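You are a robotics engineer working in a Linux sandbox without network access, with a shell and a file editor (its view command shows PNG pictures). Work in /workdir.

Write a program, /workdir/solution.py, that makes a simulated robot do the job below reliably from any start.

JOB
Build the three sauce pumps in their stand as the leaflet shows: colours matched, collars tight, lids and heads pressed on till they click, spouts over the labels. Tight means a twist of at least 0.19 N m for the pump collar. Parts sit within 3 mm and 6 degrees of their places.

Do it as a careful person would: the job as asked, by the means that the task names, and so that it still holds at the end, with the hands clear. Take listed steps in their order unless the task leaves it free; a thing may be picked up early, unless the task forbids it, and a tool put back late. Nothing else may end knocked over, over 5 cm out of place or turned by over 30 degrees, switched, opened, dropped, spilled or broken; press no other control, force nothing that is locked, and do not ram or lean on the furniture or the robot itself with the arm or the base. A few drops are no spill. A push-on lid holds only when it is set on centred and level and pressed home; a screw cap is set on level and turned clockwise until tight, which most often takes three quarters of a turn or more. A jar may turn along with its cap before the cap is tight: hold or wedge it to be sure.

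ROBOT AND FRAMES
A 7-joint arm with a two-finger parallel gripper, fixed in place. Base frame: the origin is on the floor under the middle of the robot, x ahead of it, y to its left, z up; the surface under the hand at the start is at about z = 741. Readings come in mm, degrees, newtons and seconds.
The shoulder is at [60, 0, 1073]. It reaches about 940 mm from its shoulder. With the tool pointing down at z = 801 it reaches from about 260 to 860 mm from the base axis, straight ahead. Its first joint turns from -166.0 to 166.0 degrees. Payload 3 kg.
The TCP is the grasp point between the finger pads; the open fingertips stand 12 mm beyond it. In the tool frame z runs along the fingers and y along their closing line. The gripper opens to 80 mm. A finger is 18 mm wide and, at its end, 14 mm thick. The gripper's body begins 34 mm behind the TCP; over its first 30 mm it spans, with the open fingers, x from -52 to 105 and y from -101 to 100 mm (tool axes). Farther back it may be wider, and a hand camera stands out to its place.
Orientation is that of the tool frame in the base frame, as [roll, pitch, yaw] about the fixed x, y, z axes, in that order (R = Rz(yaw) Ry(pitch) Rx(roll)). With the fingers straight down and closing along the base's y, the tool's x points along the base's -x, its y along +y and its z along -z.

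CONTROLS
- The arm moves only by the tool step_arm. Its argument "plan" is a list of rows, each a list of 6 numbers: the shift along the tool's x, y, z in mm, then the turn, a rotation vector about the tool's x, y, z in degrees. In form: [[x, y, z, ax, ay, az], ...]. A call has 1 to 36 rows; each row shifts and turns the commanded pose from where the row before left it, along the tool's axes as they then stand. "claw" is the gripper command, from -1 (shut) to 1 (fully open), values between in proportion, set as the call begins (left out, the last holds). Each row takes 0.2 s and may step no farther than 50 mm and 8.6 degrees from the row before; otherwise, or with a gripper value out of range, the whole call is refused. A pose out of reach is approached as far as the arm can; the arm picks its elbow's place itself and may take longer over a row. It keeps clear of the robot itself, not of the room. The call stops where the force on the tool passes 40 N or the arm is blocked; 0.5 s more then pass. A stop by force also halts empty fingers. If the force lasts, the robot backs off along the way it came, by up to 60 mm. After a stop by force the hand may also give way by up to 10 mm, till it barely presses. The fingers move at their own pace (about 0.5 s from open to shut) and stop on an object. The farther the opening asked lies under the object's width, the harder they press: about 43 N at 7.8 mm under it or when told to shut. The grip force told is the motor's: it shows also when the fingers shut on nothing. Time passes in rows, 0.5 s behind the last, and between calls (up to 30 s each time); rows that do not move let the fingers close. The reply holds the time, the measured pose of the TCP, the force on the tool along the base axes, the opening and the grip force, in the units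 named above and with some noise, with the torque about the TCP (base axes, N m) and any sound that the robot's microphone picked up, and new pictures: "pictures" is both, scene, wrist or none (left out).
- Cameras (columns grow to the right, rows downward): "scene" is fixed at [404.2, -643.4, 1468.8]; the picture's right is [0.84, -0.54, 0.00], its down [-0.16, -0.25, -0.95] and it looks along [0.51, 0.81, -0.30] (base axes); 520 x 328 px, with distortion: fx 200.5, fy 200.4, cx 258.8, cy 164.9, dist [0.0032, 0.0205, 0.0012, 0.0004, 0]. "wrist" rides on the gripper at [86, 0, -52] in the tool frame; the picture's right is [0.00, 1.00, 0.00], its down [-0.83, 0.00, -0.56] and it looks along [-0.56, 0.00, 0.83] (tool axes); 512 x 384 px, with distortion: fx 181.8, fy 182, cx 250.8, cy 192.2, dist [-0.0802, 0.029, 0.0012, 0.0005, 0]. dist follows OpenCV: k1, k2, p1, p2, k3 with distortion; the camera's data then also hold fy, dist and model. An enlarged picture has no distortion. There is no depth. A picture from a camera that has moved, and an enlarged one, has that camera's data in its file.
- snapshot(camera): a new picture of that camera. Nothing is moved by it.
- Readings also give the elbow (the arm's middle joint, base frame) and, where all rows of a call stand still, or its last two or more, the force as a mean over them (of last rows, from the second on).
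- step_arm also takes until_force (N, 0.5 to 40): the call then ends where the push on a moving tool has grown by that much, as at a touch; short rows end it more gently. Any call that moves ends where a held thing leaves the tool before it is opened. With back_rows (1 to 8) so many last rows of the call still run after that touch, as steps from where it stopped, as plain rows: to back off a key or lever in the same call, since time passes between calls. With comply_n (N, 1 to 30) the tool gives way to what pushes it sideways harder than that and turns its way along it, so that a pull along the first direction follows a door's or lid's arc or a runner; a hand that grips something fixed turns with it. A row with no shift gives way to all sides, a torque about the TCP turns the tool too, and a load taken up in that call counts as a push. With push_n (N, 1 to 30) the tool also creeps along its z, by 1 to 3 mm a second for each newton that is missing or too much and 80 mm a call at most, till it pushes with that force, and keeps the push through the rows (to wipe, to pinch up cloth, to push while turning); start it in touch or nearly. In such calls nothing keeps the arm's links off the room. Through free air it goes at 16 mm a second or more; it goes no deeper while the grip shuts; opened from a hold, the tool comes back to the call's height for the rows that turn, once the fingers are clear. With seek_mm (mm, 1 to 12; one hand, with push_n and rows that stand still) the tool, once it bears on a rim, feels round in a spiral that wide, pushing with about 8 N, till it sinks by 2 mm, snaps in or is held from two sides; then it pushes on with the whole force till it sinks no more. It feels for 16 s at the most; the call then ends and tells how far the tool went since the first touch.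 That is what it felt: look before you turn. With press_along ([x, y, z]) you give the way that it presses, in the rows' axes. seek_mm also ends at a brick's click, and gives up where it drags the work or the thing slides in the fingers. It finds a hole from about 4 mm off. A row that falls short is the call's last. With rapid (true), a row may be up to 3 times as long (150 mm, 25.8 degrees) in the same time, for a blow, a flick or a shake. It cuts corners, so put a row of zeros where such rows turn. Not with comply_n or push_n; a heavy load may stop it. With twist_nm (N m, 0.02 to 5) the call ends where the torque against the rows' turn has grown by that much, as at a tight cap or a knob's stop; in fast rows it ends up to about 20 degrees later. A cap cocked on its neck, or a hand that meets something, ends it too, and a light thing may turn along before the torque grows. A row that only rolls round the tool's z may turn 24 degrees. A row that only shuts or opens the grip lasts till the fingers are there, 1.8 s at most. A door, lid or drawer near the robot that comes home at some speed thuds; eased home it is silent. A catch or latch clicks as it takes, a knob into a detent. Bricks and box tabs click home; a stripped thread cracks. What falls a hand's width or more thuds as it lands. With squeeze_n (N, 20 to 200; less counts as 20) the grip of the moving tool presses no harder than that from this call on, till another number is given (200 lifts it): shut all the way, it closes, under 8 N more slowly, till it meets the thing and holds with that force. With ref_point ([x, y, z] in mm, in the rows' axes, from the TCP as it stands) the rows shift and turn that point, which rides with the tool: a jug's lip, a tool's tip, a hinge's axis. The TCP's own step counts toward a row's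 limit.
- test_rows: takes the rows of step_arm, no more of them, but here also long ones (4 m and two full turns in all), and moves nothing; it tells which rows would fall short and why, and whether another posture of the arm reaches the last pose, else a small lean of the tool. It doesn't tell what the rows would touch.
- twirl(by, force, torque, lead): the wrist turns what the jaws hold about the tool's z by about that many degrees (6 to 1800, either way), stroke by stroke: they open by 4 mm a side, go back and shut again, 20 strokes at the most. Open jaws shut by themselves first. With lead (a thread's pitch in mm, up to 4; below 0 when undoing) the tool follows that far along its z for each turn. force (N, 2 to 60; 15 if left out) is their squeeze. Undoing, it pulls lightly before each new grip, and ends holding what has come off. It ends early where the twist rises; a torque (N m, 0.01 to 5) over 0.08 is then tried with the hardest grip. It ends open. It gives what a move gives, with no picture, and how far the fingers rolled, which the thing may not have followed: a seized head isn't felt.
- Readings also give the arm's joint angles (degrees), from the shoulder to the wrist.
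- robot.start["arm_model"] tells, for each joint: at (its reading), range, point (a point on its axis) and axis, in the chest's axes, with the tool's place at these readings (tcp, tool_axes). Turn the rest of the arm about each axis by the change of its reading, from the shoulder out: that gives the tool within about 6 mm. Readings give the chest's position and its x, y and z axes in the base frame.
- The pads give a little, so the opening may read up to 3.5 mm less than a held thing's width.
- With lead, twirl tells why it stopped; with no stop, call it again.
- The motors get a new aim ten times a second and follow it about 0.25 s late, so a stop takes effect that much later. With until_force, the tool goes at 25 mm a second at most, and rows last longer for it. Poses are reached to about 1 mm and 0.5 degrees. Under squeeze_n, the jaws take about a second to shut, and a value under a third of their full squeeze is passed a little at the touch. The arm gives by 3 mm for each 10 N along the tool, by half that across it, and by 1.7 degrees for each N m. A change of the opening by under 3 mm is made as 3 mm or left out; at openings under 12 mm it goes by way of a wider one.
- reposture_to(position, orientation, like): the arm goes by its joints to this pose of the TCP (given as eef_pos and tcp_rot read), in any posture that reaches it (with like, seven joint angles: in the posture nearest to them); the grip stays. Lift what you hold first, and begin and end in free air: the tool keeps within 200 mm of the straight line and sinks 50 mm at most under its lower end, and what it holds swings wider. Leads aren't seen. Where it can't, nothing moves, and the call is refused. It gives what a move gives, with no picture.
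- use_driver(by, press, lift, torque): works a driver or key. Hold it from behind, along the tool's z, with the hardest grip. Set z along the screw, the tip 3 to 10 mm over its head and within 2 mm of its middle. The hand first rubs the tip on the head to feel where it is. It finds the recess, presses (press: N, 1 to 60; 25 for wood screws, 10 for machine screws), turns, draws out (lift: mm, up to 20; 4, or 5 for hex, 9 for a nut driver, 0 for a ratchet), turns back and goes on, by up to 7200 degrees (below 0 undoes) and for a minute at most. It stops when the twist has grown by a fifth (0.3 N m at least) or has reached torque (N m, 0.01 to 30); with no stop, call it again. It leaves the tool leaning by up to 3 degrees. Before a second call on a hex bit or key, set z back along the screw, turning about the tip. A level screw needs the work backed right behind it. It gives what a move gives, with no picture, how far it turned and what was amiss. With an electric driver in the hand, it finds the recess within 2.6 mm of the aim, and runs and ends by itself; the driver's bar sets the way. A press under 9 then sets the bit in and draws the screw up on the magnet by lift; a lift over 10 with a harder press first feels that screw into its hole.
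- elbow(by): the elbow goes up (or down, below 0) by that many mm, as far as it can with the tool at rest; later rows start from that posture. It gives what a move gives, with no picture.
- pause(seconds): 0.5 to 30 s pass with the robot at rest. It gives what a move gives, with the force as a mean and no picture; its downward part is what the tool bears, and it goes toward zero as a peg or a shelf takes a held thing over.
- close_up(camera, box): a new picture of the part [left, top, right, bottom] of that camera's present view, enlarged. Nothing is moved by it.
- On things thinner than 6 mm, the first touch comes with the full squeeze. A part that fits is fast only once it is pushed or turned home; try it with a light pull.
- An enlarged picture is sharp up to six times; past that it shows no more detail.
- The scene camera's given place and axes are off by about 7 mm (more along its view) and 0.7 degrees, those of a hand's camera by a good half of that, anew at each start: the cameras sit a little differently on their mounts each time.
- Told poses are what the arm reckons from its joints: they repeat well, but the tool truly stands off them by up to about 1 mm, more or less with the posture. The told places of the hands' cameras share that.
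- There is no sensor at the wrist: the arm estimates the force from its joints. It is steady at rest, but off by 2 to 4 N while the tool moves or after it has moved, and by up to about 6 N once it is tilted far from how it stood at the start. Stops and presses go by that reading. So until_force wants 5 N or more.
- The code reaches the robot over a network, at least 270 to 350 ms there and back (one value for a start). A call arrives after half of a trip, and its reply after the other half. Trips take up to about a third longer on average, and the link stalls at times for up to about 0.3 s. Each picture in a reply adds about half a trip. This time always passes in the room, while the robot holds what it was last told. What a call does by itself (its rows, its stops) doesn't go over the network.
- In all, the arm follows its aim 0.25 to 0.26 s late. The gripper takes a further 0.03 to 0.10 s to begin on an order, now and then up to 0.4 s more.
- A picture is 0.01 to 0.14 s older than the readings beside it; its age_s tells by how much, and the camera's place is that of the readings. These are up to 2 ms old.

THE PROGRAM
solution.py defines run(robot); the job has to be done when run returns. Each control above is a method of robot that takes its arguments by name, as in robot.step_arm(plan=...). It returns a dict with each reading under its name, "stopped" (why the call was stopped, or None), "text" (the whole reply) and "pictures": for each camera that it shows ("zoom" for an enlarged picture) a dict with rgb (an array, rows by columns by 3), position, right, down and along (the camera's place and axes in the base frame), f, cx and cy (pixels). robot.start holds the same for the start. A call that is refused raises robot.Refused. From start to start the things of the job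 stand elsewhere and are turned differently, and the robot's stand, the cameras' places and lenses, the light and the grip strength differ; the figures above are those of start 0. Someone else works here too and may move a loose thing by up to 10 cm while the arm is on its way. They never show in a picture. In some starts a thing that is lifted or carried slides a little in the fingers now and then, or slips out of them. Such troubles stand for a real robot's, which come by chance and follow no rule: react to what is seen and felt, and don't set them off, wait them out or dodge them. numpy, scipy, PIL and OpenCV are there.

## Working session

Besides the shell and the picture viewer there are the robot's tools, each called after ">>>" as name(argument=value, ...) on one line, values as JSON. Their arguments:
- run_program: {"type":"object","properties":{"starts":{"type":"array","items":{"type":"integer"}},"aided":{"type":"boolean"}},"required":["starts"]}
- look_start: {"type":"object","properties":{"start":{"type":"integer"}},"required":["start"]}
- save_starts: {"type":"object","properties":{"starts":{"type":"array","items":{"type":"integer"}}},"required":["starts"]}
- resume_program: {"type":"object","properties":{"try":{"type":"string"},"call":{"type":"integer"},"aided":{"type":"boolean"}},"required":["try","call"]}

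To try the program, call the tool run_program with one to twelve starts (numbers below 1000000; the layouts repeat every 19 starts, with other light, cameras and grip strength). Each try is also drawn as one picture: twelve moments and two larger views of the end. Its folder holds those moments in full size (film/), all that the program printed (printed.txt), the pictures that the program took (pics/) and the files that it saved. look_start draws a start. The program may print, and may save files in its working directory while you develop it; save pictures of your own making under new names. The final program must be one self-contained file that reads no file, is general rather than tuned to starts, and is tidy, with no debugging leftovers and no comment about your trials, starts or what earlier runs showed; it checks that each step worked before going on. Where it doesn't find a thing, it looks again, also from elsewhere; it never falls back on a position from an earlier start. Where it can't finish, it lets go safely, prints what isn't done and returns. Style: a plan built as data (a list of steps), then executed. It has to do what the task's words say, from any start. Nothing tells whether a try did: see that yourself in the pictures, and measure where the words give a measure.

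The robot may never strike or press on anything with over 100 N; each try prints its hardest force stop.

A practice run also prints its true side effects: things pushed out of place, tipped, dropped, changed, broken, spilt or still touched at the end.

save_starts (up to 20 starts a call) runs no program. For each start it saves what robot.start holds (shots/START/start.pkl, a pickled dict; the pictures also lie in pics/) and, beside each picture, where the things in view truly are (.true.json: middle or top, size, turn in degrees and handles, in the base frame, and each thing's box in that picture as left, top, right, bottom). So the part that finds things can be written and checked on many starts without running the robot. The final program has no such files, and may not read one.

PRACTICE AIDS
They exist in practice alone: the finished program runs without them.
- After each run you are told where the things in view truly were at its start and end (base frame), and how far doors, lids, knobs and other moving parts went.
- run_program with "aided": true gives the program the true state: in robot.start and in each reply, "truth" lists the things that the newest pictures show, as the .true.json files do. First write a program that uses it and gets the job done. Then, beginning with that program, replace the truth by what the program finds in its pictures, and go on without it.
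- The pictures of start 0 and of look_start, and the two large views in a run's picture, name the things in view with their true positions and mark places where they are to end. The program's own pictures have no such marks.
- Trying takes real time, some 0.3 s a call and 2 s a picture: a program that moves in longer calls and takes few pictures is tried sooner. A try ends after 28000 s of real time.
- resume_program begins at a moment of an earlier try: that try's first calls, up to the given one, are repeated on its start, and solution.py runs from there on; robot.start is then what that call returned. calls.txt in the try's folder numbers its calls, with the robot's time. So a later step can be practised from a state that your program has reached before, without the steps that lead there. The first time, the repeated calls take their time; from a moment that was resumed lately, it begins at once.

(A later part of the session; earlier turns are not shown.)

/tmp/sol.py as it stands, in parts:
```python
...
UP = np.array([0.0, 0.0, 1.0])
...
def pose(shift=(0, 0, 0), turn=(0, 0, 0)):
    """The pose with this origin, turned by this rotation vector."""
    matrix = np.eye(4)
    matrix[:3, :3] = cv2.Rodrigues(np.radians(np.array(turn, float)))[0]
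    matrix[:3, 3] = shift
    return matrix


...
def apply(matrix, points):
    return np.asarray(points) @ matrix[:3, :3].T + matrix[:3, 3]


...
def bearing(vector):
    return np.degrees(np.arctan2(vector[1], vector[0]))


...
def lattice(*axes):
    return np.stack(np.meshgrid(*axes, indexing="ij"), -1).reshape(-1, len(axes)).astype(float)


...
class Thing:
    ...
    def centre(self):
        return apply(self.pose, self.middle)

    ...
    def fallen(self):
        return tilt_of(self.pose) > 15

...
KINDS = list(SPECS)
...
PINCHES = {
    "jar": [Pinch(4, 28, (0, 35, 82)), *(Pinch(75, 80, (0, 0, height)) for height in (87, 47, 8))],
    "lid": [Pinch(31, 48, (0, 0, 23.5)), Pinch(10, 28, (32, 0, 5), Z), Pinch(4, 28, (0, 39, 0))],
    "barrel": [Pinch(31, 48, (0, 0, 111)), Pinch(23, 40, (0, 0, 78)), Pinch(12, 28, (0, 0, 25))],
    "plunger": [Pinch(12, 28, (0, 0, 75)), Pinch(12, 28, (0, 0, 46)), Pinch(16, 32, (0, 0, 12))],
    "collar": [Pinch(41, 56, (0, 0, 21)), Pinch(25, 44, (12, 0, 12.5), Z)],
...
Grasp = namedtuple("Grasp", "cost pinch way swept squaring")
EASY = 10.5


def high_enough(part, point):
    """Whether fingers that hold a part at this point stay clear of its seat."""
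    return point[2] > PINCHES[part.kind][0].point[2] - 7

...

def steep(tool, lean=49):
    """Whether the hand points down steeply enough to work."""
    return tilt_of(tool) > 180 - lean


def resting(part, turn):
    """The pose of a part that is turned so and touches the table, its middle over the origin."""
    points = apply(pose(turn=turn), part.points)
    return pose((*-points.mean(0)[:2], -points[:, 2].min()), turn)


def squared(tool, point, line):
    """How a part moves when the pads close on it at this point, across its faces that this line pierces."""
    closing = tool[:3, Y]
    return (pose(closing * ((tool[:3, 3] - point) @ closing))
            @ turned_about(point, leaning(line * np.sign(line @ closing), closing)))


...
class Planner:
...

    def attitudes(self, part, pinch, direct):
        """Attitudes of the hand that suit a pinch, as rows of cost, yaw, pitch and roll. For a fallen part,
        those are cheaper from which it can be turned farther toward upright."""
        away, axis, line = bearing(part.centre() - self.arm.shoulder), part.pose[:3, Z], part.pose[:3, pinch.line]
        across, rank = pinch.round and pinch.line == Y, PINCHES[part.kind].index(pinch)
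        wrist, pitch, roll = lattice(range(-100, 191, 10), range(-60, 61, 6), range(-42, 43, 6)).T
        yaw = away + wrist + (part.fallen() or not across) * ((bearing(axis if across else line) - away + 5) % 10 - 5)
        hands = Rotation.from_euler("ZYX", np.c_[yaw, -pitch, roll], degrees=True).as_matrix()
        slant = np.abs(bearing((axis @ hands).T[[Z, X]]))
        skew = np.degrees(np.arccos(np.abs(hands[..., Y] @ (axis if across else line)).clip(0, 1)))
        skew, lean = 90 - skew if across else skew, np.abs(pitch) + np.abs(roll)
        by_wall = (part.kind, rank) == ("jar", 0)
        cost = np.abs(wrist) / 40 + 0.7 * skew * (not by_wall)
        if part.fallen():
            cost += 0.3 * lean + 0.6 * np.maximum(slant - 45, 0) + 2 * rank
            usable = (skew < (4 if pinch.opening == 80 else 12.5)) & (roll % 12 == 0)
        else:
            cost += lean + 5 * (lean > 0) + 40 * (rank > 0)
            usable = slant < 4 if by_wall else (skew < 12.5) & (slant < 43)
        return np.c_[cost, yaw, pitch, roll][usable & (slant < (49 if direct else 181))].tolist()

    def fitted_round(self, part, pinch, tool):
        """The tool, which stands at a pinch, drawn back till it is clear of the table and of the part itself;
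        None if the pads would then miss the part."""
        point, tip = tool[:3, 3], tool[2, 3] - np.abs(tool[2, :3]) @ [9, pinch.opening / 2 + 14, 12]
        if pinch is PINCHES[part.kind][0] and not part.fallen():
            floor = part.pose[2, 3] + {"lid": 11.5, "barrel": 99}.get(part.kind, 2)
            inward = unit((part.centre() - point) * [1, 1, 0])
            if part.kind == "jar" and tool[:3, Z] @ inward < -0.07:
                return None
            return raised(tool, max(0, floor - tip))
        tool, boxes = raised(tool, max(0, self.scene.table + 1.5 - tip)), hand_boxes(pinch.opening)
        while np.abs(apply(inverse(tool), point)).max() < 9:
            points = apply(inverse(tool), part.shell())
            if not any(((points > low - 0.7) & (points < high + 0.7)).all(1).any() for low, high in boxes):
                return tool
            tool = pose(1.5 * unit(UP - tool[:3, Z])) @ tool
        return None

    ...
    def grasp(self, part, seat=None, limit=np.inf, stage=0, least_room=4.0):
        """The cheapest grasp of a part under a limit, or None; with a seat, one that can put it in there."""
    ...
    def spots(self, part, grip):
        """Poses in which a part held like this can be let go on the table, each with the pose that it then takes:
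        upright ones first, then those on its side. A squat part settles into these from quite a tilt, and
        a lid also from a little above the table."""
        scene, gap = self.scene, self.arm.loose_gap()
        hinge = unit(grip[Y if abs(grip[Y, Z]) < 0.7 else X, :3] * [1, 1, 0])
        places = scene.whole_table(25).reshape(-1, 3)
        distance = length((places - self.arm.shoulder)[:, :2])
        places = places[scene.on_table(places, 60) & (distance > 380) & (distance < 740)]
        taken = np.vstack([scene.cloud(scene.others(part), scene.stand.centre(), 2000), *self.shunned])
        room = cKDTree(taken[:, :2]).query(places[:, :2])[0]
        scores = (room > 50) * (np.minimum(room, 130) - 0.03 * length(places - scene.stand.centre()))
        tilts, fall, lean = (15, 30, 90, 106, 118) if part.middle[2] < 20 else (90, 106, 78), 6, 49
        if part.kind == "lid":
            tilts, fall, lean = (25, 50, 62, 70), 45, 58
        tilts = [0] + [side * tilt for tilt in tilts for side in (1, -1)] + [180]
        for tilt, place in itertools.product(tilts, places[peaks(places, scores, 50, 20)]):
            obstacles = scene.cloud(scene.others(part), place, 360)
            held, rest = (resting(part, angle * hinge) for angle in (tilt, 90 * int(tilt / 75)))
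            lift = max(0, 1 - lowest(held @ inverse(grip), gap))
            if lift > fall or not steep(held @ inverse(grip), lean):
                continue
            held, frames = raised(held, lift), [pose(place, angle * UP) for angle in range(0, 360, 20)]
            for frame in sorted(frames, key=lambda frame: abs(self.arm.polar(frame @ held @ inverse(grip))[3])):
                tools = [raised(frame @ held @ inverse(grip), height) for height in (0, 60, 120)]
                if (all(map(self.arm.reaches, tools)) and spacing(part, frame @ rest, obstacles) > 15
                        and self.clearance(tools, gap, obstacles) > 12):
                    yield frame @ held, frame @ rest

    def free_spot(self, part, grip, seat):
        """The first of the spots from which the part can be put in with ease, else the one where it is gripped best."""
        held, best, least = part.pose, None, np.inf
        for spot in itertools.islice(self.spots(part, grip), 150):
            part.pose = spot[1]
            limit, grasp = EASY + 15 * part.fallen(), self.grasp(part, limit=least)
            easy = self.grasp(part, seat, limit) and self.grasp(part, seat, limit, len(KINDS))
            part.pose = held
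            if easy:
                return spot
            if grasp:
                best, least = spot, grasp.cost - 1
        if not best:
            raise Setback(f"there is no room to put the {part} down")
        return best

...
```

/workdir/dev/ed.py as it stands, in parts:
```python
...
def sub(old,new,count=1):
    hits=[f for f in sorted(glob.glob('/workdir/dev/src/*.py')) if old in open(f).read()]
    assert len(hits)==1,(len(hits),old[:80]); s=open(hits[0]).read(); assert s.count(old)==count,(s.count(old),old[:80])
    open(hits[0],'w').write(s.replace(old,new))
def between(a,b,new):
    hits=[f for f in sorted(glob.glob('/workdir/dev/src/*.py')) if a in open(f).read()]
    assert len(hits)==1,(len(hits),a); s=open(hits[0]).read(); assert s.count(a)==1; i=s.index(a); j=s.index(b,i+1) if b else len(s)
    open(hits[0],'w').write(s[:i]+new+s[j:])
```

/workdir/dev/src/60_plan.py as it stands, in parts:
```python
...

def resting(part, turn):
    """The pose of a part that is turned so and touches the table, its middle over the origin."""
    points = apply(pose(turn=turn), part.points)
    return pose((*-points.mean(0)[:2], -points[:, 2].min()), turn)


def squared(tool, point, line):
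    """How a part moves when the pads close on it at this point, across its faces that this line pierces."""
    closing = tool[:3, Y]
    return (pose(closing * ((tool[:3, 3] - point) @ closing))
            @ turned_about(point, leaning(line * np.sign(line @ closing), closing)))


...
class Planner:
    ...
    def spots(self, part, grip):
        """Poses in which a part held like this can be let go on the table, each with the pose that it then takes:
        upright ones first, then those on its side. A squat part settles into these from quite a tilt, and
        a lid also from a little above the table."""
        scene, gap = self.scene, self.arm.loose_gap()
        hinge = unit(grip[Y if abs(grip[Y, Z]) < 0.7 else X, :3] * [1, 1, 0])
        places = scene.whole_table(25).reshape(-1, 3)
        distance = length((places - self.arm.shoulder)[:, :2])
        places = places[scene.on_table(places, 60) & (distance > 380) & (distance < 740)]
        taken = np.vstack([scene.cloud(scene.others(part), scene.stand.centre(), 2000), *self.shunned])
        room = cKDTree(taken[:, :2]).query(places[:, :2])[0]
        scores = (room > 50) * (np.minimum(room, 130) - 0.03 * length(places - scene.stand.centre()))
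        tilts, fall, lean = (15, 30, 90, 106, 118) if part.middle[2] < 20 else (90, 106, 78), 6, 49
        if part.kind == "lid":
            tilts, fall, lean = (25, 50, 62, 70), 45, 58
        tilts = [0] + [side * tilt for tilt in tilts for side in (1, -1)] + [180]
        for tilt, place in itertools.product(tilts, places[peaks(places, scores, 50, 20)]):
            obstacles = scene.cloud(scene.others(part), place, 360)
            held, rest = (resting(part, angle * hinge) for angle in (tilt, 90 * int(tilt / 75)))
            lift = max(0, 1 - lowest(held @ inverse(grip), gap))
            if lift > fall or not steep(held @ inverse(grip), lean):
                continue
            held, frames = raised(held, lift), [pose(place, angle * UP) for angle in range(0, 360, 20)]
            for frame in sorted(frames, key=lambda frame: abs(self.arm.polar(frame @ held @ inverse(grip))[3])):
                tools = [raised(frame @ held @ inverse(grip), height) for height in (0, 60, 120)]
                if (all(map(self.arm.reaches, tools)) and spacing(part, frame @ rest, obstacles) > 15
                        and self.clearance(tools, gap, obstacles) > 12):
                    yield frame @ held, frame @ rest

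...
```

```bash
cd /workdir && cat dev/src/80_build.py dev/src/95_dbg.py dev/src/96_fault.py; cat dev/pr.py dev/mc.py
```

```text
# ---------------------------------------------------------------- building

# Shifts, along and across the camera's view, that are tried where a part stops short of its seat.
NUDGES = [(0, 0), (1, 0), (-1, 0), (0, 1), (0, -1), (2, 0), (-2, 0), (1.3, 1.3), (1.3, -1.3), (-1.3, -1.3),
          (-1.3, 1.3), (3, 0), (-3, 0)]
SNAPPING, LOOSE = ("lid", "head"), ("jar", "barrel", "plunger")
TIGHT = 0.27  # N m; the 0.19 asked for, and a margin for the noise of the readings


class Builder:
    """The actions of which the plan is made."""

    def __init__(self, robot):
        self.arm, self.scene = Arm(robot), Scene()
        self.planner = Planner(self.arm, self.scene)
        self.scout = Scout(self.arm, self.scene, self.planner)

    def approach(self, part, seat):
        """Brings the open hand close over a part, following it if it has been moved; gives the grasp,
        which counts as failed till the part is in the hand."""
        arm, scout, planner = self.arm, self.scout, self.planner
        for _ in range(5):
            if part.pose is None:
                scout.search(part)
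            planned, grasp = part.pose, planner.best_grasp(part, seat)
            if not grasp:
                part.lose()
                raise Setback(f"there is no room to grip the {part}")
            log("grasp", grasp.cost, planner.room, len(grasp.way), self.arm.polar(planned @ grasp.way[0]))  #DBG
            planner.failed.append(planned @ grasp.way[0])
            scout.travel(planner.vantage(planned @ grasp.way[0]), claw=1)
            if scout.refresh() or not scout.confirm(part) or shift_between(planned, part.pose, part) > 6:
                continue
            near = grasp.way[0] @ pose(-38 * UP)
            if grasp.cost < EASY:
                arm.move(part.pose @ near, stride=25)
            elif arm.feel(part.pose @ near):
                raise Setback(f"something is in the way to the {part}")
            if scout.confirm(part):
                arm.move(part.pose @ near, claw=claw_for(grasp.pinch.opening))
                return grasp
            arm.move(planner.vantage(planned @ grasp.way[0]), stride=25)
        raise Setback(f"the {part} doesn't stay in place")

    def sweep_spout(self, head, swept, through, tool):
        """Sweeps a head's spout aside with a finger and centres the hand on the head, which shifts by that."""
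        arm = self.arm
        if arm.feel(through):
            raise Setback("the spout can't be swept aside")
        along, head.pose = unit((through - tool)[:3, 3] * [1, 1, 0]), swept
        arm.move(pose(6 * along) @ tool, stride=5)
        guesses = [pose(shift * along) @ swept @ pose(turn=spin * UP) for shift in (0, 6, 12) for spin in (-8, 0, 8)]
        quality, head.pose = self.scene.rate(head, [arm.close_up(head.shell(), 30)], guesses)[0]
        log("swept", quality, (head.pose - swept)[:3, 3], turn_of(inverse(swept) @ head.pose))  #DBG
        if quality < FAIR:
            head.lose()
            raise Setback(f"the {head} has tipped")
        arm.feel(pose((head.pose - swept)[:3, 3]) @ tool)

    def pick(self, part, seat=None):
        """Takes a part up; with a seat, if possible so that it can be put in there."""
        arm, grasp = self.arm, self.approach(part, seat)
        pinch, way = grasp.pinch, [part.pose @ offset for offset in grasp.way]
        if arm.feel(way[0], stride=4):
            short = (arm.aim - way[0])[2, 3]
            log("touch at pick", short)  #DBG
            if short > 3:
                raise Setback(f"a finger met something at the {part}")
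            way = [raised(tool, max(short, 0) + 1.5) for tool in way]
            arm.move(way[0])
        if len(way) > 1:
            self.sweep_spout(part, part.pose @ grasp.swept, *way[1:])
        arm.set_gap(0)
        log("closed", arm.gap, arm.force)  #DBG
        if not arm.holds_something() or abs(arm.gap - pinch.width) > 4.5:
            arm.set_gap(pinch.opening)
            arm.move(arm.aim @ pose(-38 * UP), stride=10)
            raise Setback(f"the fingers missed the {part}")
        arm.held, arm.grip = part, inverse(arm.tool) @ part.pose @ grasp.squaring
        arm.move(raised(arm.aim, 32), stride=10)
        if not self.scout.measure_grip(arm.close_up(part.shell(), 25)):
            self.set_down(40)
            part.lose()
            raise Setback(f"the {part} sits oddly in the hand")
        self.planner.failed.clear()

    def release(self):
        """Eases off, opens the fingers and draws them clear."""
        arm = self.arm
        arm.ease()
        back, arm.held = arm.aim @ pose(-35 * arm.held.fallen() * UP), None
        arm.set_gap(arm.loose_gap())
        arm.follow([back, raised(back, 29), arm.within_reach(raised(back, 43))], stride=15)
        arm.settle(0.3)

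    def set_down(self, depth):
        """Lowers the held part till it touches or the hand is close over the table, and lets it go."""
        arm = self.arm
        arm.feel(raised(arm.aim, -min(depth, lowest(arm.aim, arm.loose_gap()) - self.scene.table - 1)), stride=2.5)
        self.release()

    def set_aside(self, part, sauce):
        """Moves a part to a free spot where it can be gripped well."""
        arm, planner = self.arm, self.planner
        if not arm.held:
            self.pick(part)
        spot, rest = planner.free_spot(part, arm.grip, planner.seat(part.kind, sauce))
        log("spot", spot[:3, 3], tilt_of(spot), arm.polar(spot @ inverse(arm.grip)))  #DBG
        planner.shunned.append(spot[:3, 3])
        over = raised(spot, 30)
        self.scout.travel(arm.within_reach(raised(over, 100) @ inverse(arm.grip)))
        if arm.feel(over @ inverse(arm.grip)):
            raise Setback(f"something is in the way of putting the {part} down")
        planner.shunned.pop()
        if self.scout.measure_grip(arm.close_up(part.shell(), 25)) and shift_between(over, part.pose, part) < 20:
            arm.feel(over @ inverse(arm.grip))
        dropped = part.fallen()
        self.set_down(40)
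        part.pose = rest
        if dropped:
            part.lose()
        if dropped or not self.scout.confirm(part):
            self.scout.search(part)

    def axis_at(self, kind, sauce, height):
        """An upright pose, turned as the stand is, on the axis of this pump's part at its top."""
        target = raised(self.planner.seat("jar", sauce), height - SPECS["jar"].seat)
        if kind != "stand":
            base = self.scene.fitted(kind, sauce)
            target[:2, 3] = apply(base.pose, 2 * base.middle * UP)[:2]
        return target

    def line_up(self, part, sauce):
        """Holds the part over its pump and measures both; gives the tool's offset from the part's goal,
        or None where it can't be put in as it is held."""
        arm, spec, seat = self.arm, SPECS[part.kind], self.planner.seat(part.kind, sauce)
        turns = self.planner.deliveries(part, arm.grip, seat)
        if not turns:
            return None
        self.scout.travel(self.axis_at(spec.onto, sauce, spec.hover) @ turns[0] @ inverse(arm.grip))
        for _ in range(3):
            mouth = lattice([-42, 42], [-42, 42], [min(spec.hover - 25, 105)])
            view = arm.close_up(np.vstack([part.shell(), apply(self.axis_at(spec.onto, sauce, 0), mouth)]))
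            if not self.scout.measure_grip(view):
                return None
            if not self.scout.measure_pump(sauce, view):
                raise Setback(f"the {spec.onto} is not where it was")
            snap("hover", view)  #DBG
            hover = self.axis_at(spec.onto, sauce, spec.hover) @ turns[0]
            if shift_between(hover, part.pose, part) < 3:
                break
            if not self.planner.deliveries(part, arm.grip, seat, turns[:1]):
                return None
            arm.move(hover @ inverse(arm.grip))
        return turns[0] @ inverse(arm.grip)

    def lower(self, goal, slack):
        """Lowers the held part and tells whether the tool gets to the goal, or to within slack above it;
        where it stops sooner, it feels round for the opening."""
        arm = self.arm
        along = heading(bearing(-goal[:, 0]))
        for ahead, aside in NUDGES:
            shifted = pose(ahead * along + aside * np.cross(UP, along)) @ goal
            if length((arm.aim - shifted)[:2, 3]) > 0.1:
                arm.feel(raised(shifted, (arm.aim - shifted)[2, 3]))
            touched = arm.feel(shifted, stride=3)
            log("lower", ahead, aside, touched, (arm.tool - shifted)[:3, 3], arm.force)  #DBG
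            if not touched or arm.clicked or (arm.tool - goal)[2, 3] < slack:
                return True
            arm.move(raised(arm.aim, max(0, (arm.tool - arm.aim)[2, 3]) + 3))
        return False

    def press(self, goal):
        """Presses the held part on till it clicks."""
        arm = self.arm
        for force in (22, 30, 35):
            if not arm.clicked:
                arm.ease()
                arm.feel(raised(goal, -26), force, 1.5)
                log("press", force, (arm.tool - goal)[:3, 3], arm.force, arm.clicked)  #DBG
        if not arm.clicked:
            raise Setback(f"the {arm.held} doesn't click")

    def insert(self, part, sauce, offset):
        """Lowers a lined-up part into its seat and lets it go there. A collar that is over its plunger stays
        there in any case, as its thread may have caught."""
        spec = SPECS[part.kind]
        self.arm.clicked = False
        self.arm.creep(self.axis_at(spec.onto, sauce, spec.narrows + 3) @ offset)
        if part.kind == "collar" and not self.lower(self.axis_at("plunger", sauce, spec.narrows - 4) @ offset, 2):
            raise Setback("the collar doesn't go over the plunger")
        seat = self.axis_at("barrel" if part.kind == "collar" else spec.onto, sauce, spec.seat)
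        if not self.lower(raised(seat, -5) @ offset, spec.slack + 5) and part.kind != "collar":
            raise Setback(f"the {part} doesn't go in")
        if part.kind in SNAPPING:
            self.press(seat @ offset)
        self.release()
        part.pose = raised(seat, 6 * (part.kind == "collar"))
        if part.kind in LOOSE and not self.scout.seated(part, sauce):
            raise Setback(f"the {part} doesn't sit right")

    def install(self, part, sauce):
        """Puts a part into its pump, unless it has slipped into its seat already."""
        if part.pose is None:
            self.scout.search(part)
        if not self.arm.held and (part.kind in SNAPPING or not self.planner.sits(part, sauce)):
            self.pick(part, self.planner.seat(part.kind, sauce))
        if self.arm.held:
            offset = self.line_up(part, sauce)
            if offset is None:
                self.set_aside(part, sauce)
                raise Setback(f"the {part} needs a new grip")
            self.insert(part, sauce, offset)
        part.pump = sauce

    def turn(self, part, height, angles, push=0):
        """Grips a built-in part at this height and turns it clockwise by these angles; gives the twist that it took."""
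        arm, pinch = self.arm, PINCHES[part.kind][0]
        if arm.feel(aimed(apply(part.pose, height * UP), bearing(-arm.aim[:, 0]))):
            raise Setback(f"a finger met something at the {part}")
        arm.set_gap(0)
        log("closed", arm.gap)  #DBG
        twist = arm.twist(angles, push) if abs(arm.gap - pinch.width) < 4.5 else 0
        arm.ease()
        arm.set_gap(pinch.opening)
        arm.move(raised(arm.aim, 25), stride=15)
        return twist

    def hover_over(self, part, sauce, yaw):
        """Brings the open hand over a built-in part and measures its pump from there."""
        arm, tool = self.arm, aimed(apply(part.pose, 55 * UP), yaw)
        if length((arm.aim - tool)[:2, 3]) < 6 and tilt_of(arm.aim) > 178:
            arm.roll(arm.polar(arm.aim)[3] - arm.polar(tool)[3])
            arm.straighten()
        else:
            self.scout.travel(tool, claw=claw_for(PINCHES[part.kind][0].opening))
        if not self.scout.measure_pump(sauce, arm.close_up(np.vstack([part.shell(), self.scene.fitted("lid", sauce).shell()]))):
            raise Setback(f"the {sauce} pump is not where it was")

    def thread_left(self, collar, sauce, wrist):
        """Looks at a collar from above, with the wrist turned so, and tells how many mm it has yet to go down."""
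        self.hover_over(collar, sauce, bearing(collar.centre() - self.arm.shoulder) + wrist)
        return (collar.pose - self.scene.fitted("lid", sauce).pose)[2, 3] - SPECS["collar"].seat + SPECS["lid"].seat

    def tighten(self, collar, sauce):
        """Runs a collar down, then twists it tight while bearing down hard, so that the stand holds the jar back."""
        for _ in range(4):
            quarters = max(1, int(np.ceil((self.thread_left(collar, sauce, 185) + 0.3) / THREAD_PITCH * 4)))
            self.turn(collar, 27, [92] * min(quarters, 3), 12)
            if quarters < 4:
                break
        for push in (27, 29, 31):
            if self.thread_left(collar, sauce, 20) < 2 and self.turn(collar, 27, [8] * 12, push) > TIGHT:
                return
        raise Setback("the collar doesn't get tight")

    def aim_spout(self, head, sauce):
        """Looks whether a spout is over its label, and turns the head till it is."""
        for _ in range(4):
            self.hover_over(head, sauce, bearing(head.pose[:, 1]))
            error = self.scout.spout_error(head)
            if abs(error) < 2.5:
                return
            self.hover_over(head, sauce, bearing(head.pose[:, 1]))
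            self.turn(head, 15, [error])
            head.pose = head.pose @ pose(turn=-error * UP)
        raise Setback("the spout doesn't stay over its label")

    def recover(self):
        """After a setback, draws the hand up and clear."""
        arm = self.arm
        arm.ease()
        arm.aim = arm.tool
        load = apply(arm.grip, arm.held.points) if arm.held else np.zeros((0, 3))
        clear = raised(arm.aim, max(5, self.planner.ceiling() - lowest(arm.tool, arm.gap, load)))
        arm.follow([raised(arm.aim, 5), arm.within_reach(clear)], stride=12)
        arm.settle(1.0)
        if arm.held and not arm.holds_something():
            arm.held.lose()
            arm.held = None


# ---------------------------------------------------------------- the plan

Step = namedtuple("Step", "action part sauce")
TRIES = 5


def make_plan(planner):
    """The leaflet's steps in its order, each for all three pumps; a part that the pumps would hem in is moved first."""
    parts, plan = planner.scene.parts, []
    early = [(planner.stage_to_move(part), part) for part in parts]
    for stage, kind in enumerate(KINDS):
        plan += [Step("set_aside", part, part.sauce or SAUCES[1]) for when, part in early if when == stage]
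        batch = sorted((part for part in parts if part.kind == kind), key=planner.gain_by_waiting)
        for part, sauce in zip(batch, SAUCES):
            plan += [Step("install", part, part.sauce or sauce)] + [Step("tighten", part, sauce)] * (kind == "collar")
    return plan + [Step("aim_spout", part, part.sauce) for part in parts if part.kind == "head"]


def attempt(builder, action, *arguments):
    """Runs an action, again after each setback; tells whether it worked."""
    for _ in range(TRIES):
        try:
            action(*arguments)
            return True
        except (Setback, builder.arm.robot.Refused) as setback:
            print(f"Setback: {setback}")
            builder.recover()
    return False


def execute(builder, plan):
    """Takes the steps in their order and gives those that aren't done. A step that fails is taken up again after
    the others of its kind, which may have been in its way; till it works, its pump isn't built any further."""
    undone = []
    for _, steps in itertools.groupby(plan, key=lambda step: step.part.kind):
        for _ in range(2):
            failed = []
            for step in steps:
                log("STEP", *step)  #DBG
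                waiting = {earlier.sauce for earlier in undone + failed if earlier.action != "set_aside"}
                if (builder.arm.held or step.sauce in waiting
                        or not attempt(builder, getattr(builder, step.action), step.part, step.sauce)):
                    failed.append(step)
                if builder.arm.held is step.part:
                    attempt(builder, builder.set_aside, step.part, step.sauce)
            steps = failed
        undone += [step for step in steps if step.action != "set_aside"]
    return undone


def run(robot):
    builder = Builder(robot)
    if not attempt(builder, builder.scout.survey):
        print("Not done: no pump is built, as the stand wasn't found.")
        return
    undone = execute(builder, make_plan(builder.planner))
    if builder.arm.held:
        attempt(builder, builder.set_down, 300)
    builder.recover()
    for step in undone:
        print(f"Not done: {step.action} of the {step.sauce} {step.part.kind}")
    if not undone:
        print("The three pumps are built.")


import pickle as _pk, time as _tm, traceback as _tb  #DBG
_S = dict(arm=None, scene=None, calls=0, f=None, snaps=[], truth=None)  #DBG
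def _fmt(x):  #DBG
    if isinstance(x, (float, np.floating)): return f"{x:.2f}"  #DBG
    if isinstance(x, np.ndarray): return "[" + " ".join(f"{v:.2f}" if abs(v) < .995 and np.abs(x).max() < 1.5 else f"{v:.1f}" for v in x.ravel()) + "]"  #DBG
    return str(x)  #DBG
def log(*a):  #DBG
    if _S["f"]: _S["f"].write(f"{_S['calls']:4d} " + " ".join(map(_fmt, a)) + "\n"); _S["f"].flush()  #DBG
def _state():  #DBG
    sc, arm = _S["scene"], _S["arm"]  #DBG
    return dict(call=_S["calls"], tool=arm.tool, aim=arm.aim, gap=arm.gap, mount=arm.lens.mount, grey=arm.lens.grey, table=sc.table, top=sc.top, grip=arm.grip,  #DBG
                held=sc.parts.index(arm.held) if arm.held else None, things=[(None if t.pose is None else t.pose.copy(), t.pump) for t in [sc.stand, sc.leaflet, *sc.racks, *sc.parts]])  #DBG
def snap(tag, view):  #DBG
    if _S["f"]: _S["snaps"].append(dict(_state(), tag=tag, pic=view.call)); _truth()  #DBG
def _truth():  #DBG
    arm = _S["arm"]  #DBG
    for t in _S["truth"] or []:  #DBG
        if length(np.array(t["centre"][:2]) - arm.tool[:2, 3]) < 50 and "stand" not in t["name"]:  #DBG
            log("      true", t["name"], t["centre"][:2], t["foot_top_z"], "yaw", t["yaw"], "tilt", t["tilt"])  #DBG
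class _Robot:  #DBG
    def __init__(s, r): s.r, s.start, s.Refused = r, r.start, r.Refused  #DBG
    def __getattr__(s, name):  #DBG
        def call(**k):  #DBG
            _S["calls"] += 1; r = getattr(s.r, name)(**k)  #DBG
            if r.get("truth"): _S["truth"] = r["truth"]  #DBG
            std = ("clock", "eef_pos", "tcp_rot", "ft_", "finger_gap", "gripper_force", "joint", "elbow", "chest", "mean force", "stops so far")  #DBG
            ex = [l[:110] for l in r["text"].split("\n") if not l.startswith(std) and "as much as was asked" not in l]  #DBG
            if ex and name not in ("snapshot", "close_up"): log("   >", name, ex, r.get("finger_gap"))  #DBG
            if name in ("snapshot", "close_up") and _S["scene"]: _S["snaps"].append(dict(_state(), tag="raw", pic=_S["calls"], truth=r.get("truth")))  #DBG
            if "eef_pos" in r: _S["g"].write(f"{_S['calls']} {name} {len(k.get('plan', []))} { {a: b for a, b in k.items() if a != 'plan'} } {r['clock']} {r['eef_pos']} {r['tcp_rot']} F{r['ft_force']} T{r['ft_torque']} {r['finger_gap']} q{r['joint angles']}\n")  #DBG
            return r  #DBG
        return call  #DBG
_run, _vinit, _binit, _confirm, _survey = run, View.__init__, Builder.__init__, Scout.confirm, Scout.survey  #DBG
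def _v(s, *a): _vinit(s, *a); s.call = _S["calls"]  #DBG
def _b(s, r): _binit(s, r); _S["arm"], _S["scene"] = s.arm, s.scene  #DBG
def _c(s, part):  #DBG
    old = part.pose; ok = _confirm(s, part); log("confirm", ok, *((part.pose[:3, 3], (part.pose - old)[:2, 3], tilt_of(part.pose)) if ok else ())); _truth(); return ok  #DBG
def _sv(s):  #DBG
    _survey(s); log("survey", " ".join(f"{t.kind[0]}{100 * getattr(t, 'quality', 0):.0f}" for t in s.scene.racks + s.scene.parts), s.scene.leaflet.pose is not None)  #DBG
View.__init__, Builder.__init__, Scout.confirm, Scout.survey = _v, _b, _c, _sv  #DBG
def run(robot):  #DBG
    global print  #DBG
    import builtins  #DBG
    _S["f"], _S["g"] = open("log.txt", "w"), open("moves.txt", "w"); t0, c0 = _tm.time(), _tm.process_time()  #DBG
    def print(*a): a[0].startswith(("Setback", "Not")) or builtins.print(*a); log("PRINT", *a)  #DBG
    try: _run(_Robot(robot))  #DBG
    except Exception: print(_tb.format_exc()[-900:])  #DBG
    log("END real", _tm.time() - t0, "cpu", _tm.process_time() - c0); _S["g"].close(); _pk.dump(_S["snaps"], open("snaps.pkl", "wb"))  #DBG
FAULTS = 0  #DBG
_F = dict(rng=None, count={}, which={})  #DBG
_send, _release, _line = Arm.send, Builder.release, Builder.line_up  #DBG
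def _ln(s, part, sauce):  #DBG
    if _F["rng"] is None:  #DBG
        _F["rng"] = np.random.default_rng(int(abs(sum(s.arm.robot.start["eef_pos"])) * 10) + FAULTS); _F["which"] = {k: _F["rng"].integers(3) for k in KINDS}  #DBG
    n = _F["count"][part.kind] = _F["count"].get(part.kind, -1) + 1  #DBG
    _F["armed"] = FAULTS and n == _F["which"][part.kind]  #DBG
    return _line(s, part, sauce)  #DBG
def _sd(s, rows, **k):  #DBG
    if not _F.get("armed"): return _send(s, rows, **k)  #DBG
    _F["armed"] = False; cut = int(_F["rng"].integers(len(rows)))  #DBG
    if cut: _send(s, rows[:cut], **k)  #DBG
    log("PRINT FAULT drop", s.held, cut, s.held.pose[:3, 3])  #DBG
    _send(s, rows[cut:cut + 2], claw=claw_for(s.gap + 12)); _send(s, [[0] * 6], claw=-1)  #DBG
    return "the held thing left the tool"  #DBG
_aim = Builder.insert  #DBG
def _in(s, part, sauce, offset):  #DBG
    return _aim(s, part, sauce, pose(turn=(0, 0, FAULTS and {"tomato": 14, "mustard": -9, "barbecue": 0}[sauce])) @ offset if part.kind == "head" else offset)  #DBG
Arm.send, Builder.line_up, Builder.insert = _sd, _ln, _in  #DBG
from mc import *
import cProfile,pstats,signal
kind,tilt=sys.argv[1].split(':'); rng=np.random.default_rng(1)
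def go():
    for i in range(int(sys.argv[2])):
        sc,arm,pl,part,sauce=setup(i%19,kind,rng); t0=time.time()
        if place(sc,part,rng,float(tilt),(40,100)): print(i,solve(sc,arm,pl,part,sauce),round(time.time()-t0),flush=True)
def h(*a): raise TimeoutError
signal.signal(signal.SIGALRM,h); signal.alarm(100); p=cProfile.Profile()
try: p.runcall(go)
except TimeoutError: pass
import io; s=io.StringIO(); pstats.Stats(p,stream=s).sort_stats('cumtime').print_stats('sol.py',12); print('\n'.join(l[:110] for l in s.getvalue().split('\n') if 'sol.py' in l))
# planner coverage for fallen or moved parts
from off import *
import time
st=pickle.load(open('/workdir/shots/0/start.pkl','rb'))
class R:
    start=st
    def snapshot(s,camera): return dict(pictures=dict(wrist=st['pictures']['wrist']))
def setup(n,kind,rng):
    sc=scene(n); arm=Arm(R()); pl=Planner(arm,sc)
    for k in KINDS[:KINDS.index(kind)]:
        for p,s in zip([p for p in sc.parts if p.kind==k],SAUCES): p.pump=p.sauce or s; p.pose=pl.seat(k,p.pump)
    i=rng.integers(3); part=[p for p in sc.parts if p.kind==kind][i]
    return sc,arm,pl,part,SAUCES[i]
def place(sc,part,rng,tilt,far):
    c=part.centre()
    for _ in range(200):
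        P=pose((*(c+rng.uniform(*far)*heading(rng.uniform(0,360)))[:2],sc.table),rng.uniform(0,360)*UP)@resting(part,tilt*np.array([0,1,0]))
        pts=apply(P,part.points)
        if sc.on_table(pts,10).all() and cKDTree(sc.cloud(sc.others(part),c,600)[:,:2]).query(pts[:,:2])[0].min()>8: part.pose=P; return True
def solve(sc,arm,pl,part,sauce):
    seat=pl.seat(part.kind,sauce); out=[]
    for k in range(4):
        g=pl.best_grasp(part,seat) if hasattr(pl,'best_grasp') else (pl.grasp(part,seat,50+30*part.fallen()) or pl.grasp(part))
        if not g: return out+['NOGRIP']
        tool=part.pose@g.way[-1]; grip=inverse(tool)@part.pose@g.swept@g.squaring; arm.aim=tool; arm.gap=g.pinch.width
        out.append(f"p{PINCHES[part.kind].index(g.pinch)}c{g.cost:.0f}/s{180-tilt_of(grip):.0f}")
        if pl.deliveries(part,grip,seat): return out+['ok']
        try: part.pose=pl.free_spot(part,grip,seat)[1]
        except Setback: return out+['NOSPOT']
    return out+['LOOP']
if __name__=='__main__':
  for a in sys.argv[2:]:
    kind,tilt=a.split(':'); rng=np.random.default_rng(1); res=[]; t0=time.time()
    for i in range(int(sys.argv[1])):
        sc,arm,pl,part,sauce=setup(i%19,kind,rng)
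        if not place(sc,part,rng,float(tilt),(40,100)): continue
        d=arm.polar(pose(part.centre()))[0]; ax=wrap(bearing(part.pose[:,2])-bearing(part.centre()))
        r=solve(sc,arm,pl,part,sauce); res.append(r[-1]+str(len(r)-1))
        if r[-1]!='ok': print('   ',i,f"{d:.0f} {ax:.0f}",*r,end=';')
    print('\n',a,{k:res.count(k) for k in sorted(set(res))},f"{time.time()-t0:.0f}s")
```

```bash
cd /workdir/dev && cat ed.py mk.sh off.py | head -80; cat > p.py <<'E'
from ed import *
sub("        slant = np.abs(bearing((axis @ hands).T[[Z, X]]))\n",
    "        slant = np.degrees(np.arccos((hands[..., Z] @ axis).clip(-1, 1)))\n        swing = np.abs(bearing((axis @ hands).T[[Z, X]]))\n")
sub("""        cost = np.abs(wrist) / 40 + 0.7 * skew * (not by_wall)
        if part.fallen():
            cost += 0.3 * lean + 0.6 * np.maximum(slant - 45, 0) + 2 * rank
""","""        cost = np.abs(wrist) / 40
        if part.fallen():
            cost += 0.3 * lean + 0.7 * skew + 0.6 * np.maximum(slant - 45, 0) + 2 * rank + 6 * by_wall
""")
sub("""            cost += lean + 5 * (lean > 0) + 40 * (rank > 0)
            usable = slant < 4 if by_wall else (skew < 12.5) & (slant < 43)
""","""            cost += lean + 5 * (lean > 0) + 0.7 * skew * (not by_wall) + 40 * (rank > 0)
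            usable = swing < 4 if by_wall else (skew < 12.5) & (swing < 43)
""")
E
python p.py; sh mk.sh; python pr.py head:90 8
```

```text
import glob
def sub(old,new,count=1):
    hits=[f for f in sorted(glob.glob('/workdir/dev/src/*.py')) if old in open(f).read()]
    assert len(hits)==1,(len(hits),old[:80]); s=open(hits[0]).read(); assert s.count(old)==count,(s.count(old),old[:80])
    open(hits[0],'w').write(s.replace(old,new))
def between(a,b,new):
    hits=[f for f in sorted(glob.glob('/workdir/dev/src/*.py')) if a in open(f).read()]
    assert len(hits)==1,(len(hits),a); s=open(hits[0]).read(); assert s.count(a)==1; i=s.index(a); j=s.index(b,i+1) if b else len(s)
    open(hits[0],'w').write(s[:i]+new+s[j:])
cd /workdir; cat dev/src/*.py > solution.py
if [ "$1" = final ]; then cat dev/src/[1-8]*.py | grep -v '#DBG' > solution.py; fi
python3 -m pyflakes solution.py 2>/dev/null; python3 -c "import solution"; rm -rf __pycache__; wc -l solution.py
import sys,glob,pickle,json
sys.path.insert(0,'/workdir/dev')
from show import mont,load
src=''.join(open(f).read() for f in sorted(glob.glob('/workdir/dev/src/*.py')))
open('/tmp/sol.py','w').write(src); sys.path.insert(0,'/tmp')
from sol import *
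import sol
np.set_printoptions(precision=2,suppress=True,linewidth=170)
def tool(p):
    T=np.eye(4);T[:3,:3]=p['R'];T[:3,3]=p['p'];return T
def views(P,mount,gap=80):
    out=[]; L=Lens(); L.mount=mount
    for p in P:
        v=View(p,tool(p),p.get('gap',gap),L); v.tag=p['tag']; v.truth=p.get('truth'); out.append(v)
    return out
def truths(P):
    out=[]
    for p in P:
        for t in p.get('truth') or []:
            if not any(o['name']==t['name'] and np.linalg.norm(np.subtract(o['centre'],t['centre']))<8 for o in out): out.append(t)
    return out
def thing_of(t):
    w=t['name'].split(); kind=w[-1]; sauce=w[0] if w[0] in SAUCES else None
    T=pose((*t['centre'][:2],t['foot_top_z'][0]),(0,0,t['yaw']))
    if kind=='head': T=T@pose((0,23,0))
    return Thing(kind,sauce,T)
def draw(v,things,others=(),sc=1,col=(0,255,0)):
    im=cv2.resize(v.rgb,None,fx=sc,fy=sc,interpolation=cv2.INTER_CUBIC)
    for t in things:
        pts,px,n=v.outline(t,[o for o in [*things,*others] if o is not t],4)
        for u in px: cv2.circle(im,tuple(np.round(((u+.5)*sc-.5)*16).astype(int).tolist()),12,col,-1,cv2.LINE_AA,4)
    return im
def scene(n):
    sc=Scene(); sc.table,sc.top,L=pickle.load(open(f'/workdir/data/scene{n}.pkl','rb'))
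    for t,(k,s,p) in zip([sc.stand,sc.leaflet,*sc.racks,*sc.parts],L): t.pose=p
    return sc
1955 solution.py
0 ['p4c38/s90', 'p1c22/s47', 'p0c2/s0', 'ok'] 24
1 ['p1c31/s84', 'p1c17/s48', 'p0c2/s0', 'ok'] 20
   List reduced from 334 to 86 due to restriction <'sol.py'>
        6    0.012    0.002  135.964   22.661 /tmp/sol.py:1242(free_spot)
     1065    0.168    0.000  115.260    0.108 /tmp/sol.py:1163(grasp)
     1880    0.770    0.000   95.388    0.051 /tmp/sol.py:1139(holds)
     3189   39.222    0.012   40.991    0.013 /tmp/sol.py:1099(attitudes)
    40238    1.662    0.000   20.908    0.001 /tmp/sol.py:1121(fitted_round)
  1493692    3.591    0.000   15.115    0.000 /tmp/sol.py:25(pose)
   137799    0.192    0.000   14.576    0.000 /tmp/sol.py:855(reaches)
    93162    1.106    0.000   10.909    0.000 /tmp/sol.py:838(polar)
272036/272035    1.492    0.000   10.088    0.000 /tmp/sol.py:776(aimed)
   591990    3.555    0.000    6.747    0.000 /tmp/sol.py:1134(<genexpr>)
    93977    0.579    0.000    6.560    0.000 /tmp/sol.py:781(leaning)
   544008    0.400    0.000    6.538    0.000 /tmp/sol.py:33(inverse)
```

```bash
cd /workdir/dev && cat > p.py <<'E'
from ed import *
between("    def attitudes(self, part, pinch, direct):","    def fitted_round(",'''    def attitudes(self, part, pinch, direct):
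        """Attitudes of the hand that suit a pinch, as rows of cost, yaw, pitch and roll. For a fallen part,
        those are cheaper from which it can be turned farther toward upright."""
        across, rank = pinch.round and pinch.line == Y, PINCHES[part.kind].index(pinch)
        away, guide = bearing(part.centre() - self.arm.shoulder), Z if across else pinch.line
        if part.fallen() or not across:
            away += (bearing(part.pose[:, guide]) - away + 5) % 10 - 5
        axes = (pose(turn=-away * UP) @ part.pose)[:3, :3].T @ HAND_AXES
        slant, skew = np.degrees(np.arccos(np.clip([axes[:, Z, Z], np.abs(axes[:, guide, Y])], -1, 1)))
        swing, skew = np.abs(bearing(axes[:, Z, [Z, X]].T)), 90 - skew if across else skew
        wrist, pitch, roll = ATTITUDES.T
        lean, by_wall = np.abs(pitch) + np.abs(roll), (part.kind, rank) == ("jar", 0)
        if part.fallen():
            cost = 0.3 * lean + 0.7 * skew + 0.6 * np.maximum(slant - 45, 0) + 2 * rank + 6 * by_wall
            usable = (skew < (4 if pinch.opening == 80 else 12.5)) & (roll % 12 == 0)
        else:
            cost = lean + 5 * (lean > 0) + 0.7 * skew * (not by_wall) + 40 * (rank > 0)
            usable = swing < 4 if by_wall else (skew < 12.5) & (swing < 43)
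        usable &= slant < (49 if direct else 181)
        return np.c_[cost + np.abs(wrist) / 40, away + wrist, pitch, roll][usable].tolist()

''')
sub("""EASY = 10.5
""","""EASY = 10.5

# The attitudes of the hand that are considered (the wrist's turn, pitch and roll), and its axes in each.
ATTITUDES = lattice(range(-100, 191, 10), range(-60, 61, 6), range(-42, 43, 6))
HAND_AXES = Rotation.from_euler("ZYX", ATTITUDES * [1, -1, 1], degrees=True).as_matrix()
""")
sub("""            limit, grasp = EASY + 15 * part.fallen(), self.grasp(part, limit=least)
            easy = self.grasp(part, seat, limit) and self.grasp(part, seat, limit, len(KINDS))
""","""            grasp = self.grasp(part, limit=least)
            if part.fallen():
                easy = grasp and grasp.cost < 2 * EASY
            else:
                easy = all(self.grasp(part, seat, EASY, stage) for stage in (0, len(KINDS)))
""")
E
python p.py; sh mk.sh; (python pr.py head:90 18 > /tmp/a.txt &  python pr.py jar:90 18 > /tmp/b.txt; wait); grep -v sol.py /tmp/a.txt; grep -v sol.py /tmp/b.txt
```

```text
1961 solution.py
0 ['p4c38/s90', 'p1c22/s47', 'p0c2/s0', 'ok'] 8
1 ['p1c31/s84', 'p1c18/s48', 'p0c2/s0', 'ok'] 1
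2 ['p2c41/s90', 'p2c31/s90', 'p2c31/s90', 'p2c31/s90', 'LOOP'] 71
3 ['p2c32/s90', 'p1c21/s60', 'p0c2/s0', 'ok'] 1
0 ['NOGRIP'] 1
1 ['p1c33/s72', 'p0c25/s47', 'ok'] 1
2 ['p1c67/s64', 'p0c36/s47', 'ok'] 3
3 ['p1c34/s90', 'p1c17/s48', 'ok'] 0
4 ['p0c39/s45', 'ok'] 0
5 ['p0c47/s40', 'ok'] 0
6 ['p3c36/s90', 'p1c20/s60', 'p1c20/s60', 'p1c20/s60', 'LOOP'] 1
7 ['p2c35/s84', 'p0c33/s45', 'ok'] 1
8 ['p1c33/s90', 'p1c21/s60', 'p1c21/s60', 'p1c21/s60', 'LOOP'] 1
9 ['p1c56/s90', 'p0c22/s42', 'ok'] 2
10 ['NOGRIP'] 0
11 ['p1c24/s66', 'p1c21/s48', 'ok'] 0
12 ['p1c18/s48', 'ok'] 0
13 ['p2c35/s84', 'p1c21/s48', 'ok'] 1
15 ['p1c46/s84', 'p1c18/s54', 'p1c18/s54', 'p1c18/s54', 'LOOP'] 1
16 ['NOGRIP'] 1
17 ['p0c33/s48', 'ok'] 0
```

```bash
cd /workdir/dev && cat > p.py <<'E'
from ed import *
sub("0.6 * np.maximum(slant - 45, 0) + 2 * rank + 6 * by_wall","0.5 * (slant - 25) * (slant > MOST_LEAN) + 2 * rank + 6 * by_wall")
sub("usable &= slant < (49 if direct else 181)","usable &= slant < (MOST_LEAN if direct else 181)")
sub("def steep(tool, lean=49):","def steep(tool, lean=MOST_LEAN):")
sub("if part.middle[2] < 20 else (90, 106, 78), 6, 49","if part.middle[2] < 20 else (90, 106, 78), 6, MOST_LEAN")
sub("EASY = 10.5\n","EASY = 10.5\nMOST_LEAN = 49\n")
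sub("grasp.cost < 2 * EASY","grasp.cost < EASY + 15")
E
python p.py; sh mk.sh; sed -i 's/signal.alarm(100)/signal.alarm(250)/' pr.py; (python pr.py head:90 18 > /tmp/a.txt &  python pr.py jar:90 18 > /tmp/b.txt; wait); grep -v sol.py /tmp/a.txt; grep -v sol.py /tmp/b.txt
```

```text
1962 solution.py
0 ['p4c44/s90', 'p1c23/s47', 'p0c2/s0', 'ok'] 1
1 ['p2c37/s90', 'p1c17/s48', 'p0c2/s0', 'ok'] 1
2 ['p2c47/s90', 'p2c37/s90', 'p2c37/s90', 'p2c37/s90', 'LOOP'] 63
3 ['p2c38/s90', 'p1c15/s48', 'ok'] 1
4 ['p4c50/s90', 'p2c36/s90', 'p2c37/s90', 'p2c37/s90', 'LOOP'] 45
5 ['p1c66/s90', 'p1c23/s48', 'p0c2/s0', 'ok'] 2
6 ['p2c38/s90', 'p1c17/s48', 'p0c0/s0', 'ok'] 1
7 ['p1c33/s78', 'p1c16/s48', 'p0c1/s0', 'ok'] 1
8 ['p1c33/s78', 'p0c1/s0', 'ok'] 0
9 ['p4c41/s90', 'p1c17/s48', 'p0c2/s0', 'ok'] 1
10 ['p1c34/s66', 'p0c2/s0', 'ok'] 0
11 ['p1c35/s78', 'p0c0/s0', 'ok'] 0
12 ['p2c68/s90', 'p2c37/s90', 'p2c37/s90', 'p2c37/s90', 'LOOP'] 51
13 ['p1c36/s90', 'p1c19/s48', 'p0c2/s0', 'ok'] 1
14 ['p1c42/s84', 'p1c21/s48', 'p0c1/s0', 'ok'] 1
15 ['p2c49/s90', 'p2c37/s90', 'p2c37/s90', 'p2c37/s90', 'LOOP'] 58
16 ['p2c39/s90', 'p1c24/s48', 'p0c2/s0', 'ok'] 1
17 ['p1c18/s48', 'p0c2/s0', 'ok'] 0
0 ['NOGRIP'] 1
1 ['p1c40/s72', 'p0c24/s47', 'ok'] 1
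2 ['p1c75/s64', 'p1c18/s48', 'ok'] 3
3 ['p1c39/s90', 'p1c15/s48', 'ok'] 0
4 ['p0c39/s45', 'ok'] 0
5 ['p0c47/s40', 'ok'] 0
6 ['p3c41/s90', 'p1c16/s48', 'ok'] 1
7 ['p2c41/s90', 'p1c17/s48', 'ok'] 1
8 ['p1c39/s90', 'p0c24/s47', 'ok'] 1
9 ['p1c62/s90', 'p0c20/s48', 'ok'] 2
10 ['NOGRIP'] 0
11 ['p1c31/s72', 'p1c20/s48', 'ok'] 1
12 ['p1c16/s48', 'ok'] 0
13 ['p2c41/s84', 'p0c23/s48', 'ok'] 1
15 ['p1c51/s90', 'p0c19/s48', 'ok'] 1
16 ['NOGRIP'] 1
17 ['p0c30/s48', 'ok'] 0
```

```bash
cd /workdir/dev && cat > p.py <<'E'
from ed import *
between("def resting(part, turn):","def squared(",'''def resting(part, turn, spin=0):
    """The pose of a part that is spun about its axis, turned so and touches the table, its middle over the origin."""
    turned = pose(turn=turn) @ pose(turn=spin * UP)
    points = apply(turned, part.points)
    return pose((*-points.mean(0)[:2], -points[:, 2].min())) @ turned


''')
sub("""            held, rest = (resting(part, angle * hinge) for angle in (tilt, 90 * int(tilt / 75)))
""","""            held, quarters = resting(part, tilt * hinge), int(tilt / 75)
            rest = resting(part, 90 * quarters * hinge, quarters % 2 * (bearing(hinge) % 180 - 90))
""")
E
python p.py; sh mk.sh; (python mc.py 19 head:90 head:180 head:0 lid:180 > /tmp/a.txt 2>&1 &  python mc.py 19 plunger:90 barrel:90 collar:90 collar:180 jar:180 collar:0 lid:0 jar:0 > /tmp/b.txt 2>&1; wait); cat /tmp/a.txt /tmp/b.txt
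```

```text
1964 solution.py

 head:90 {'ok2': 6, 'ok3': 13} 13s
    15 881 27 NOGRIP;
 head:180 {'NOGRIP0': 1, 'ok2': 3, 'ok3': 10, 'ok4': 5} 56s

 head:0 {'ok1': 19} 7s

 lid:180 {'ok2': 15, 'ok3': 4} 41s
    0 446 121 p1c29/s47 p1c15/s48 p1c15/s48 p1c15/s48 LOOP;    7 495 -28 NOGRIP;    10 343 92 NOGRIP;    12 673 28 p0c28/s66 p1c16/s48 p1c16/s48 p1c16/s48 LOOP;    17 293 82 NOGRIP;
 plunger:90 {'LOOP4': 2, 'NOGRIP0': 3, 'ok1': 6, 'ok2': 7, 'ok3': 1} 12s
    10 595 -153 NOGRIP;
 barrel:90 {'NOGRIP0': 1, 'ok1': 3, 'ok2': 11, 'ok3': 3} 14s

 collar:90 {'ok1': 7, 'ok2': 12} 8s
    0 838 -81 NOGRIP;    1 524 21 NOGRIP;    2 642 98 NOGRIP;    3 530 -93 NOGRIP;    4 711 -51 NOGRIP;    5 508 -85 NOGRIP;    6 722 140 NOGRIP;    7 409 46 NOGRIP;    8 694 -63 NOGRIP;    9 874 -20 NOGRIP;    10 424 -54 NOGRIP;    11 520 18 NOGRIP;    12 518 27 NOGRIP;    13 625 -46 NOGRIP;    14 816 47 NOGRIP;    15 457 -93 NOGRIP;    16 516 85 NOGRIP;    17 594 50 NOGRIP;    18 584 6 NOGRIP;
 collar:180 {'NOGRIP0': 19} 15s
    0 937 -86 NOGRIP;
 jar:180 {'NOGRIP0': 1, 'ok2': 17, 'ok3': 1} 29s

 collar:0 {'ok1': 19} 3s

 lid:0 {'ok1': 19} 2s
    0 937 -67 NOGRIP;
 jar:0 {'NOGRIP0': 1, 'ok1': 18} 4s
```

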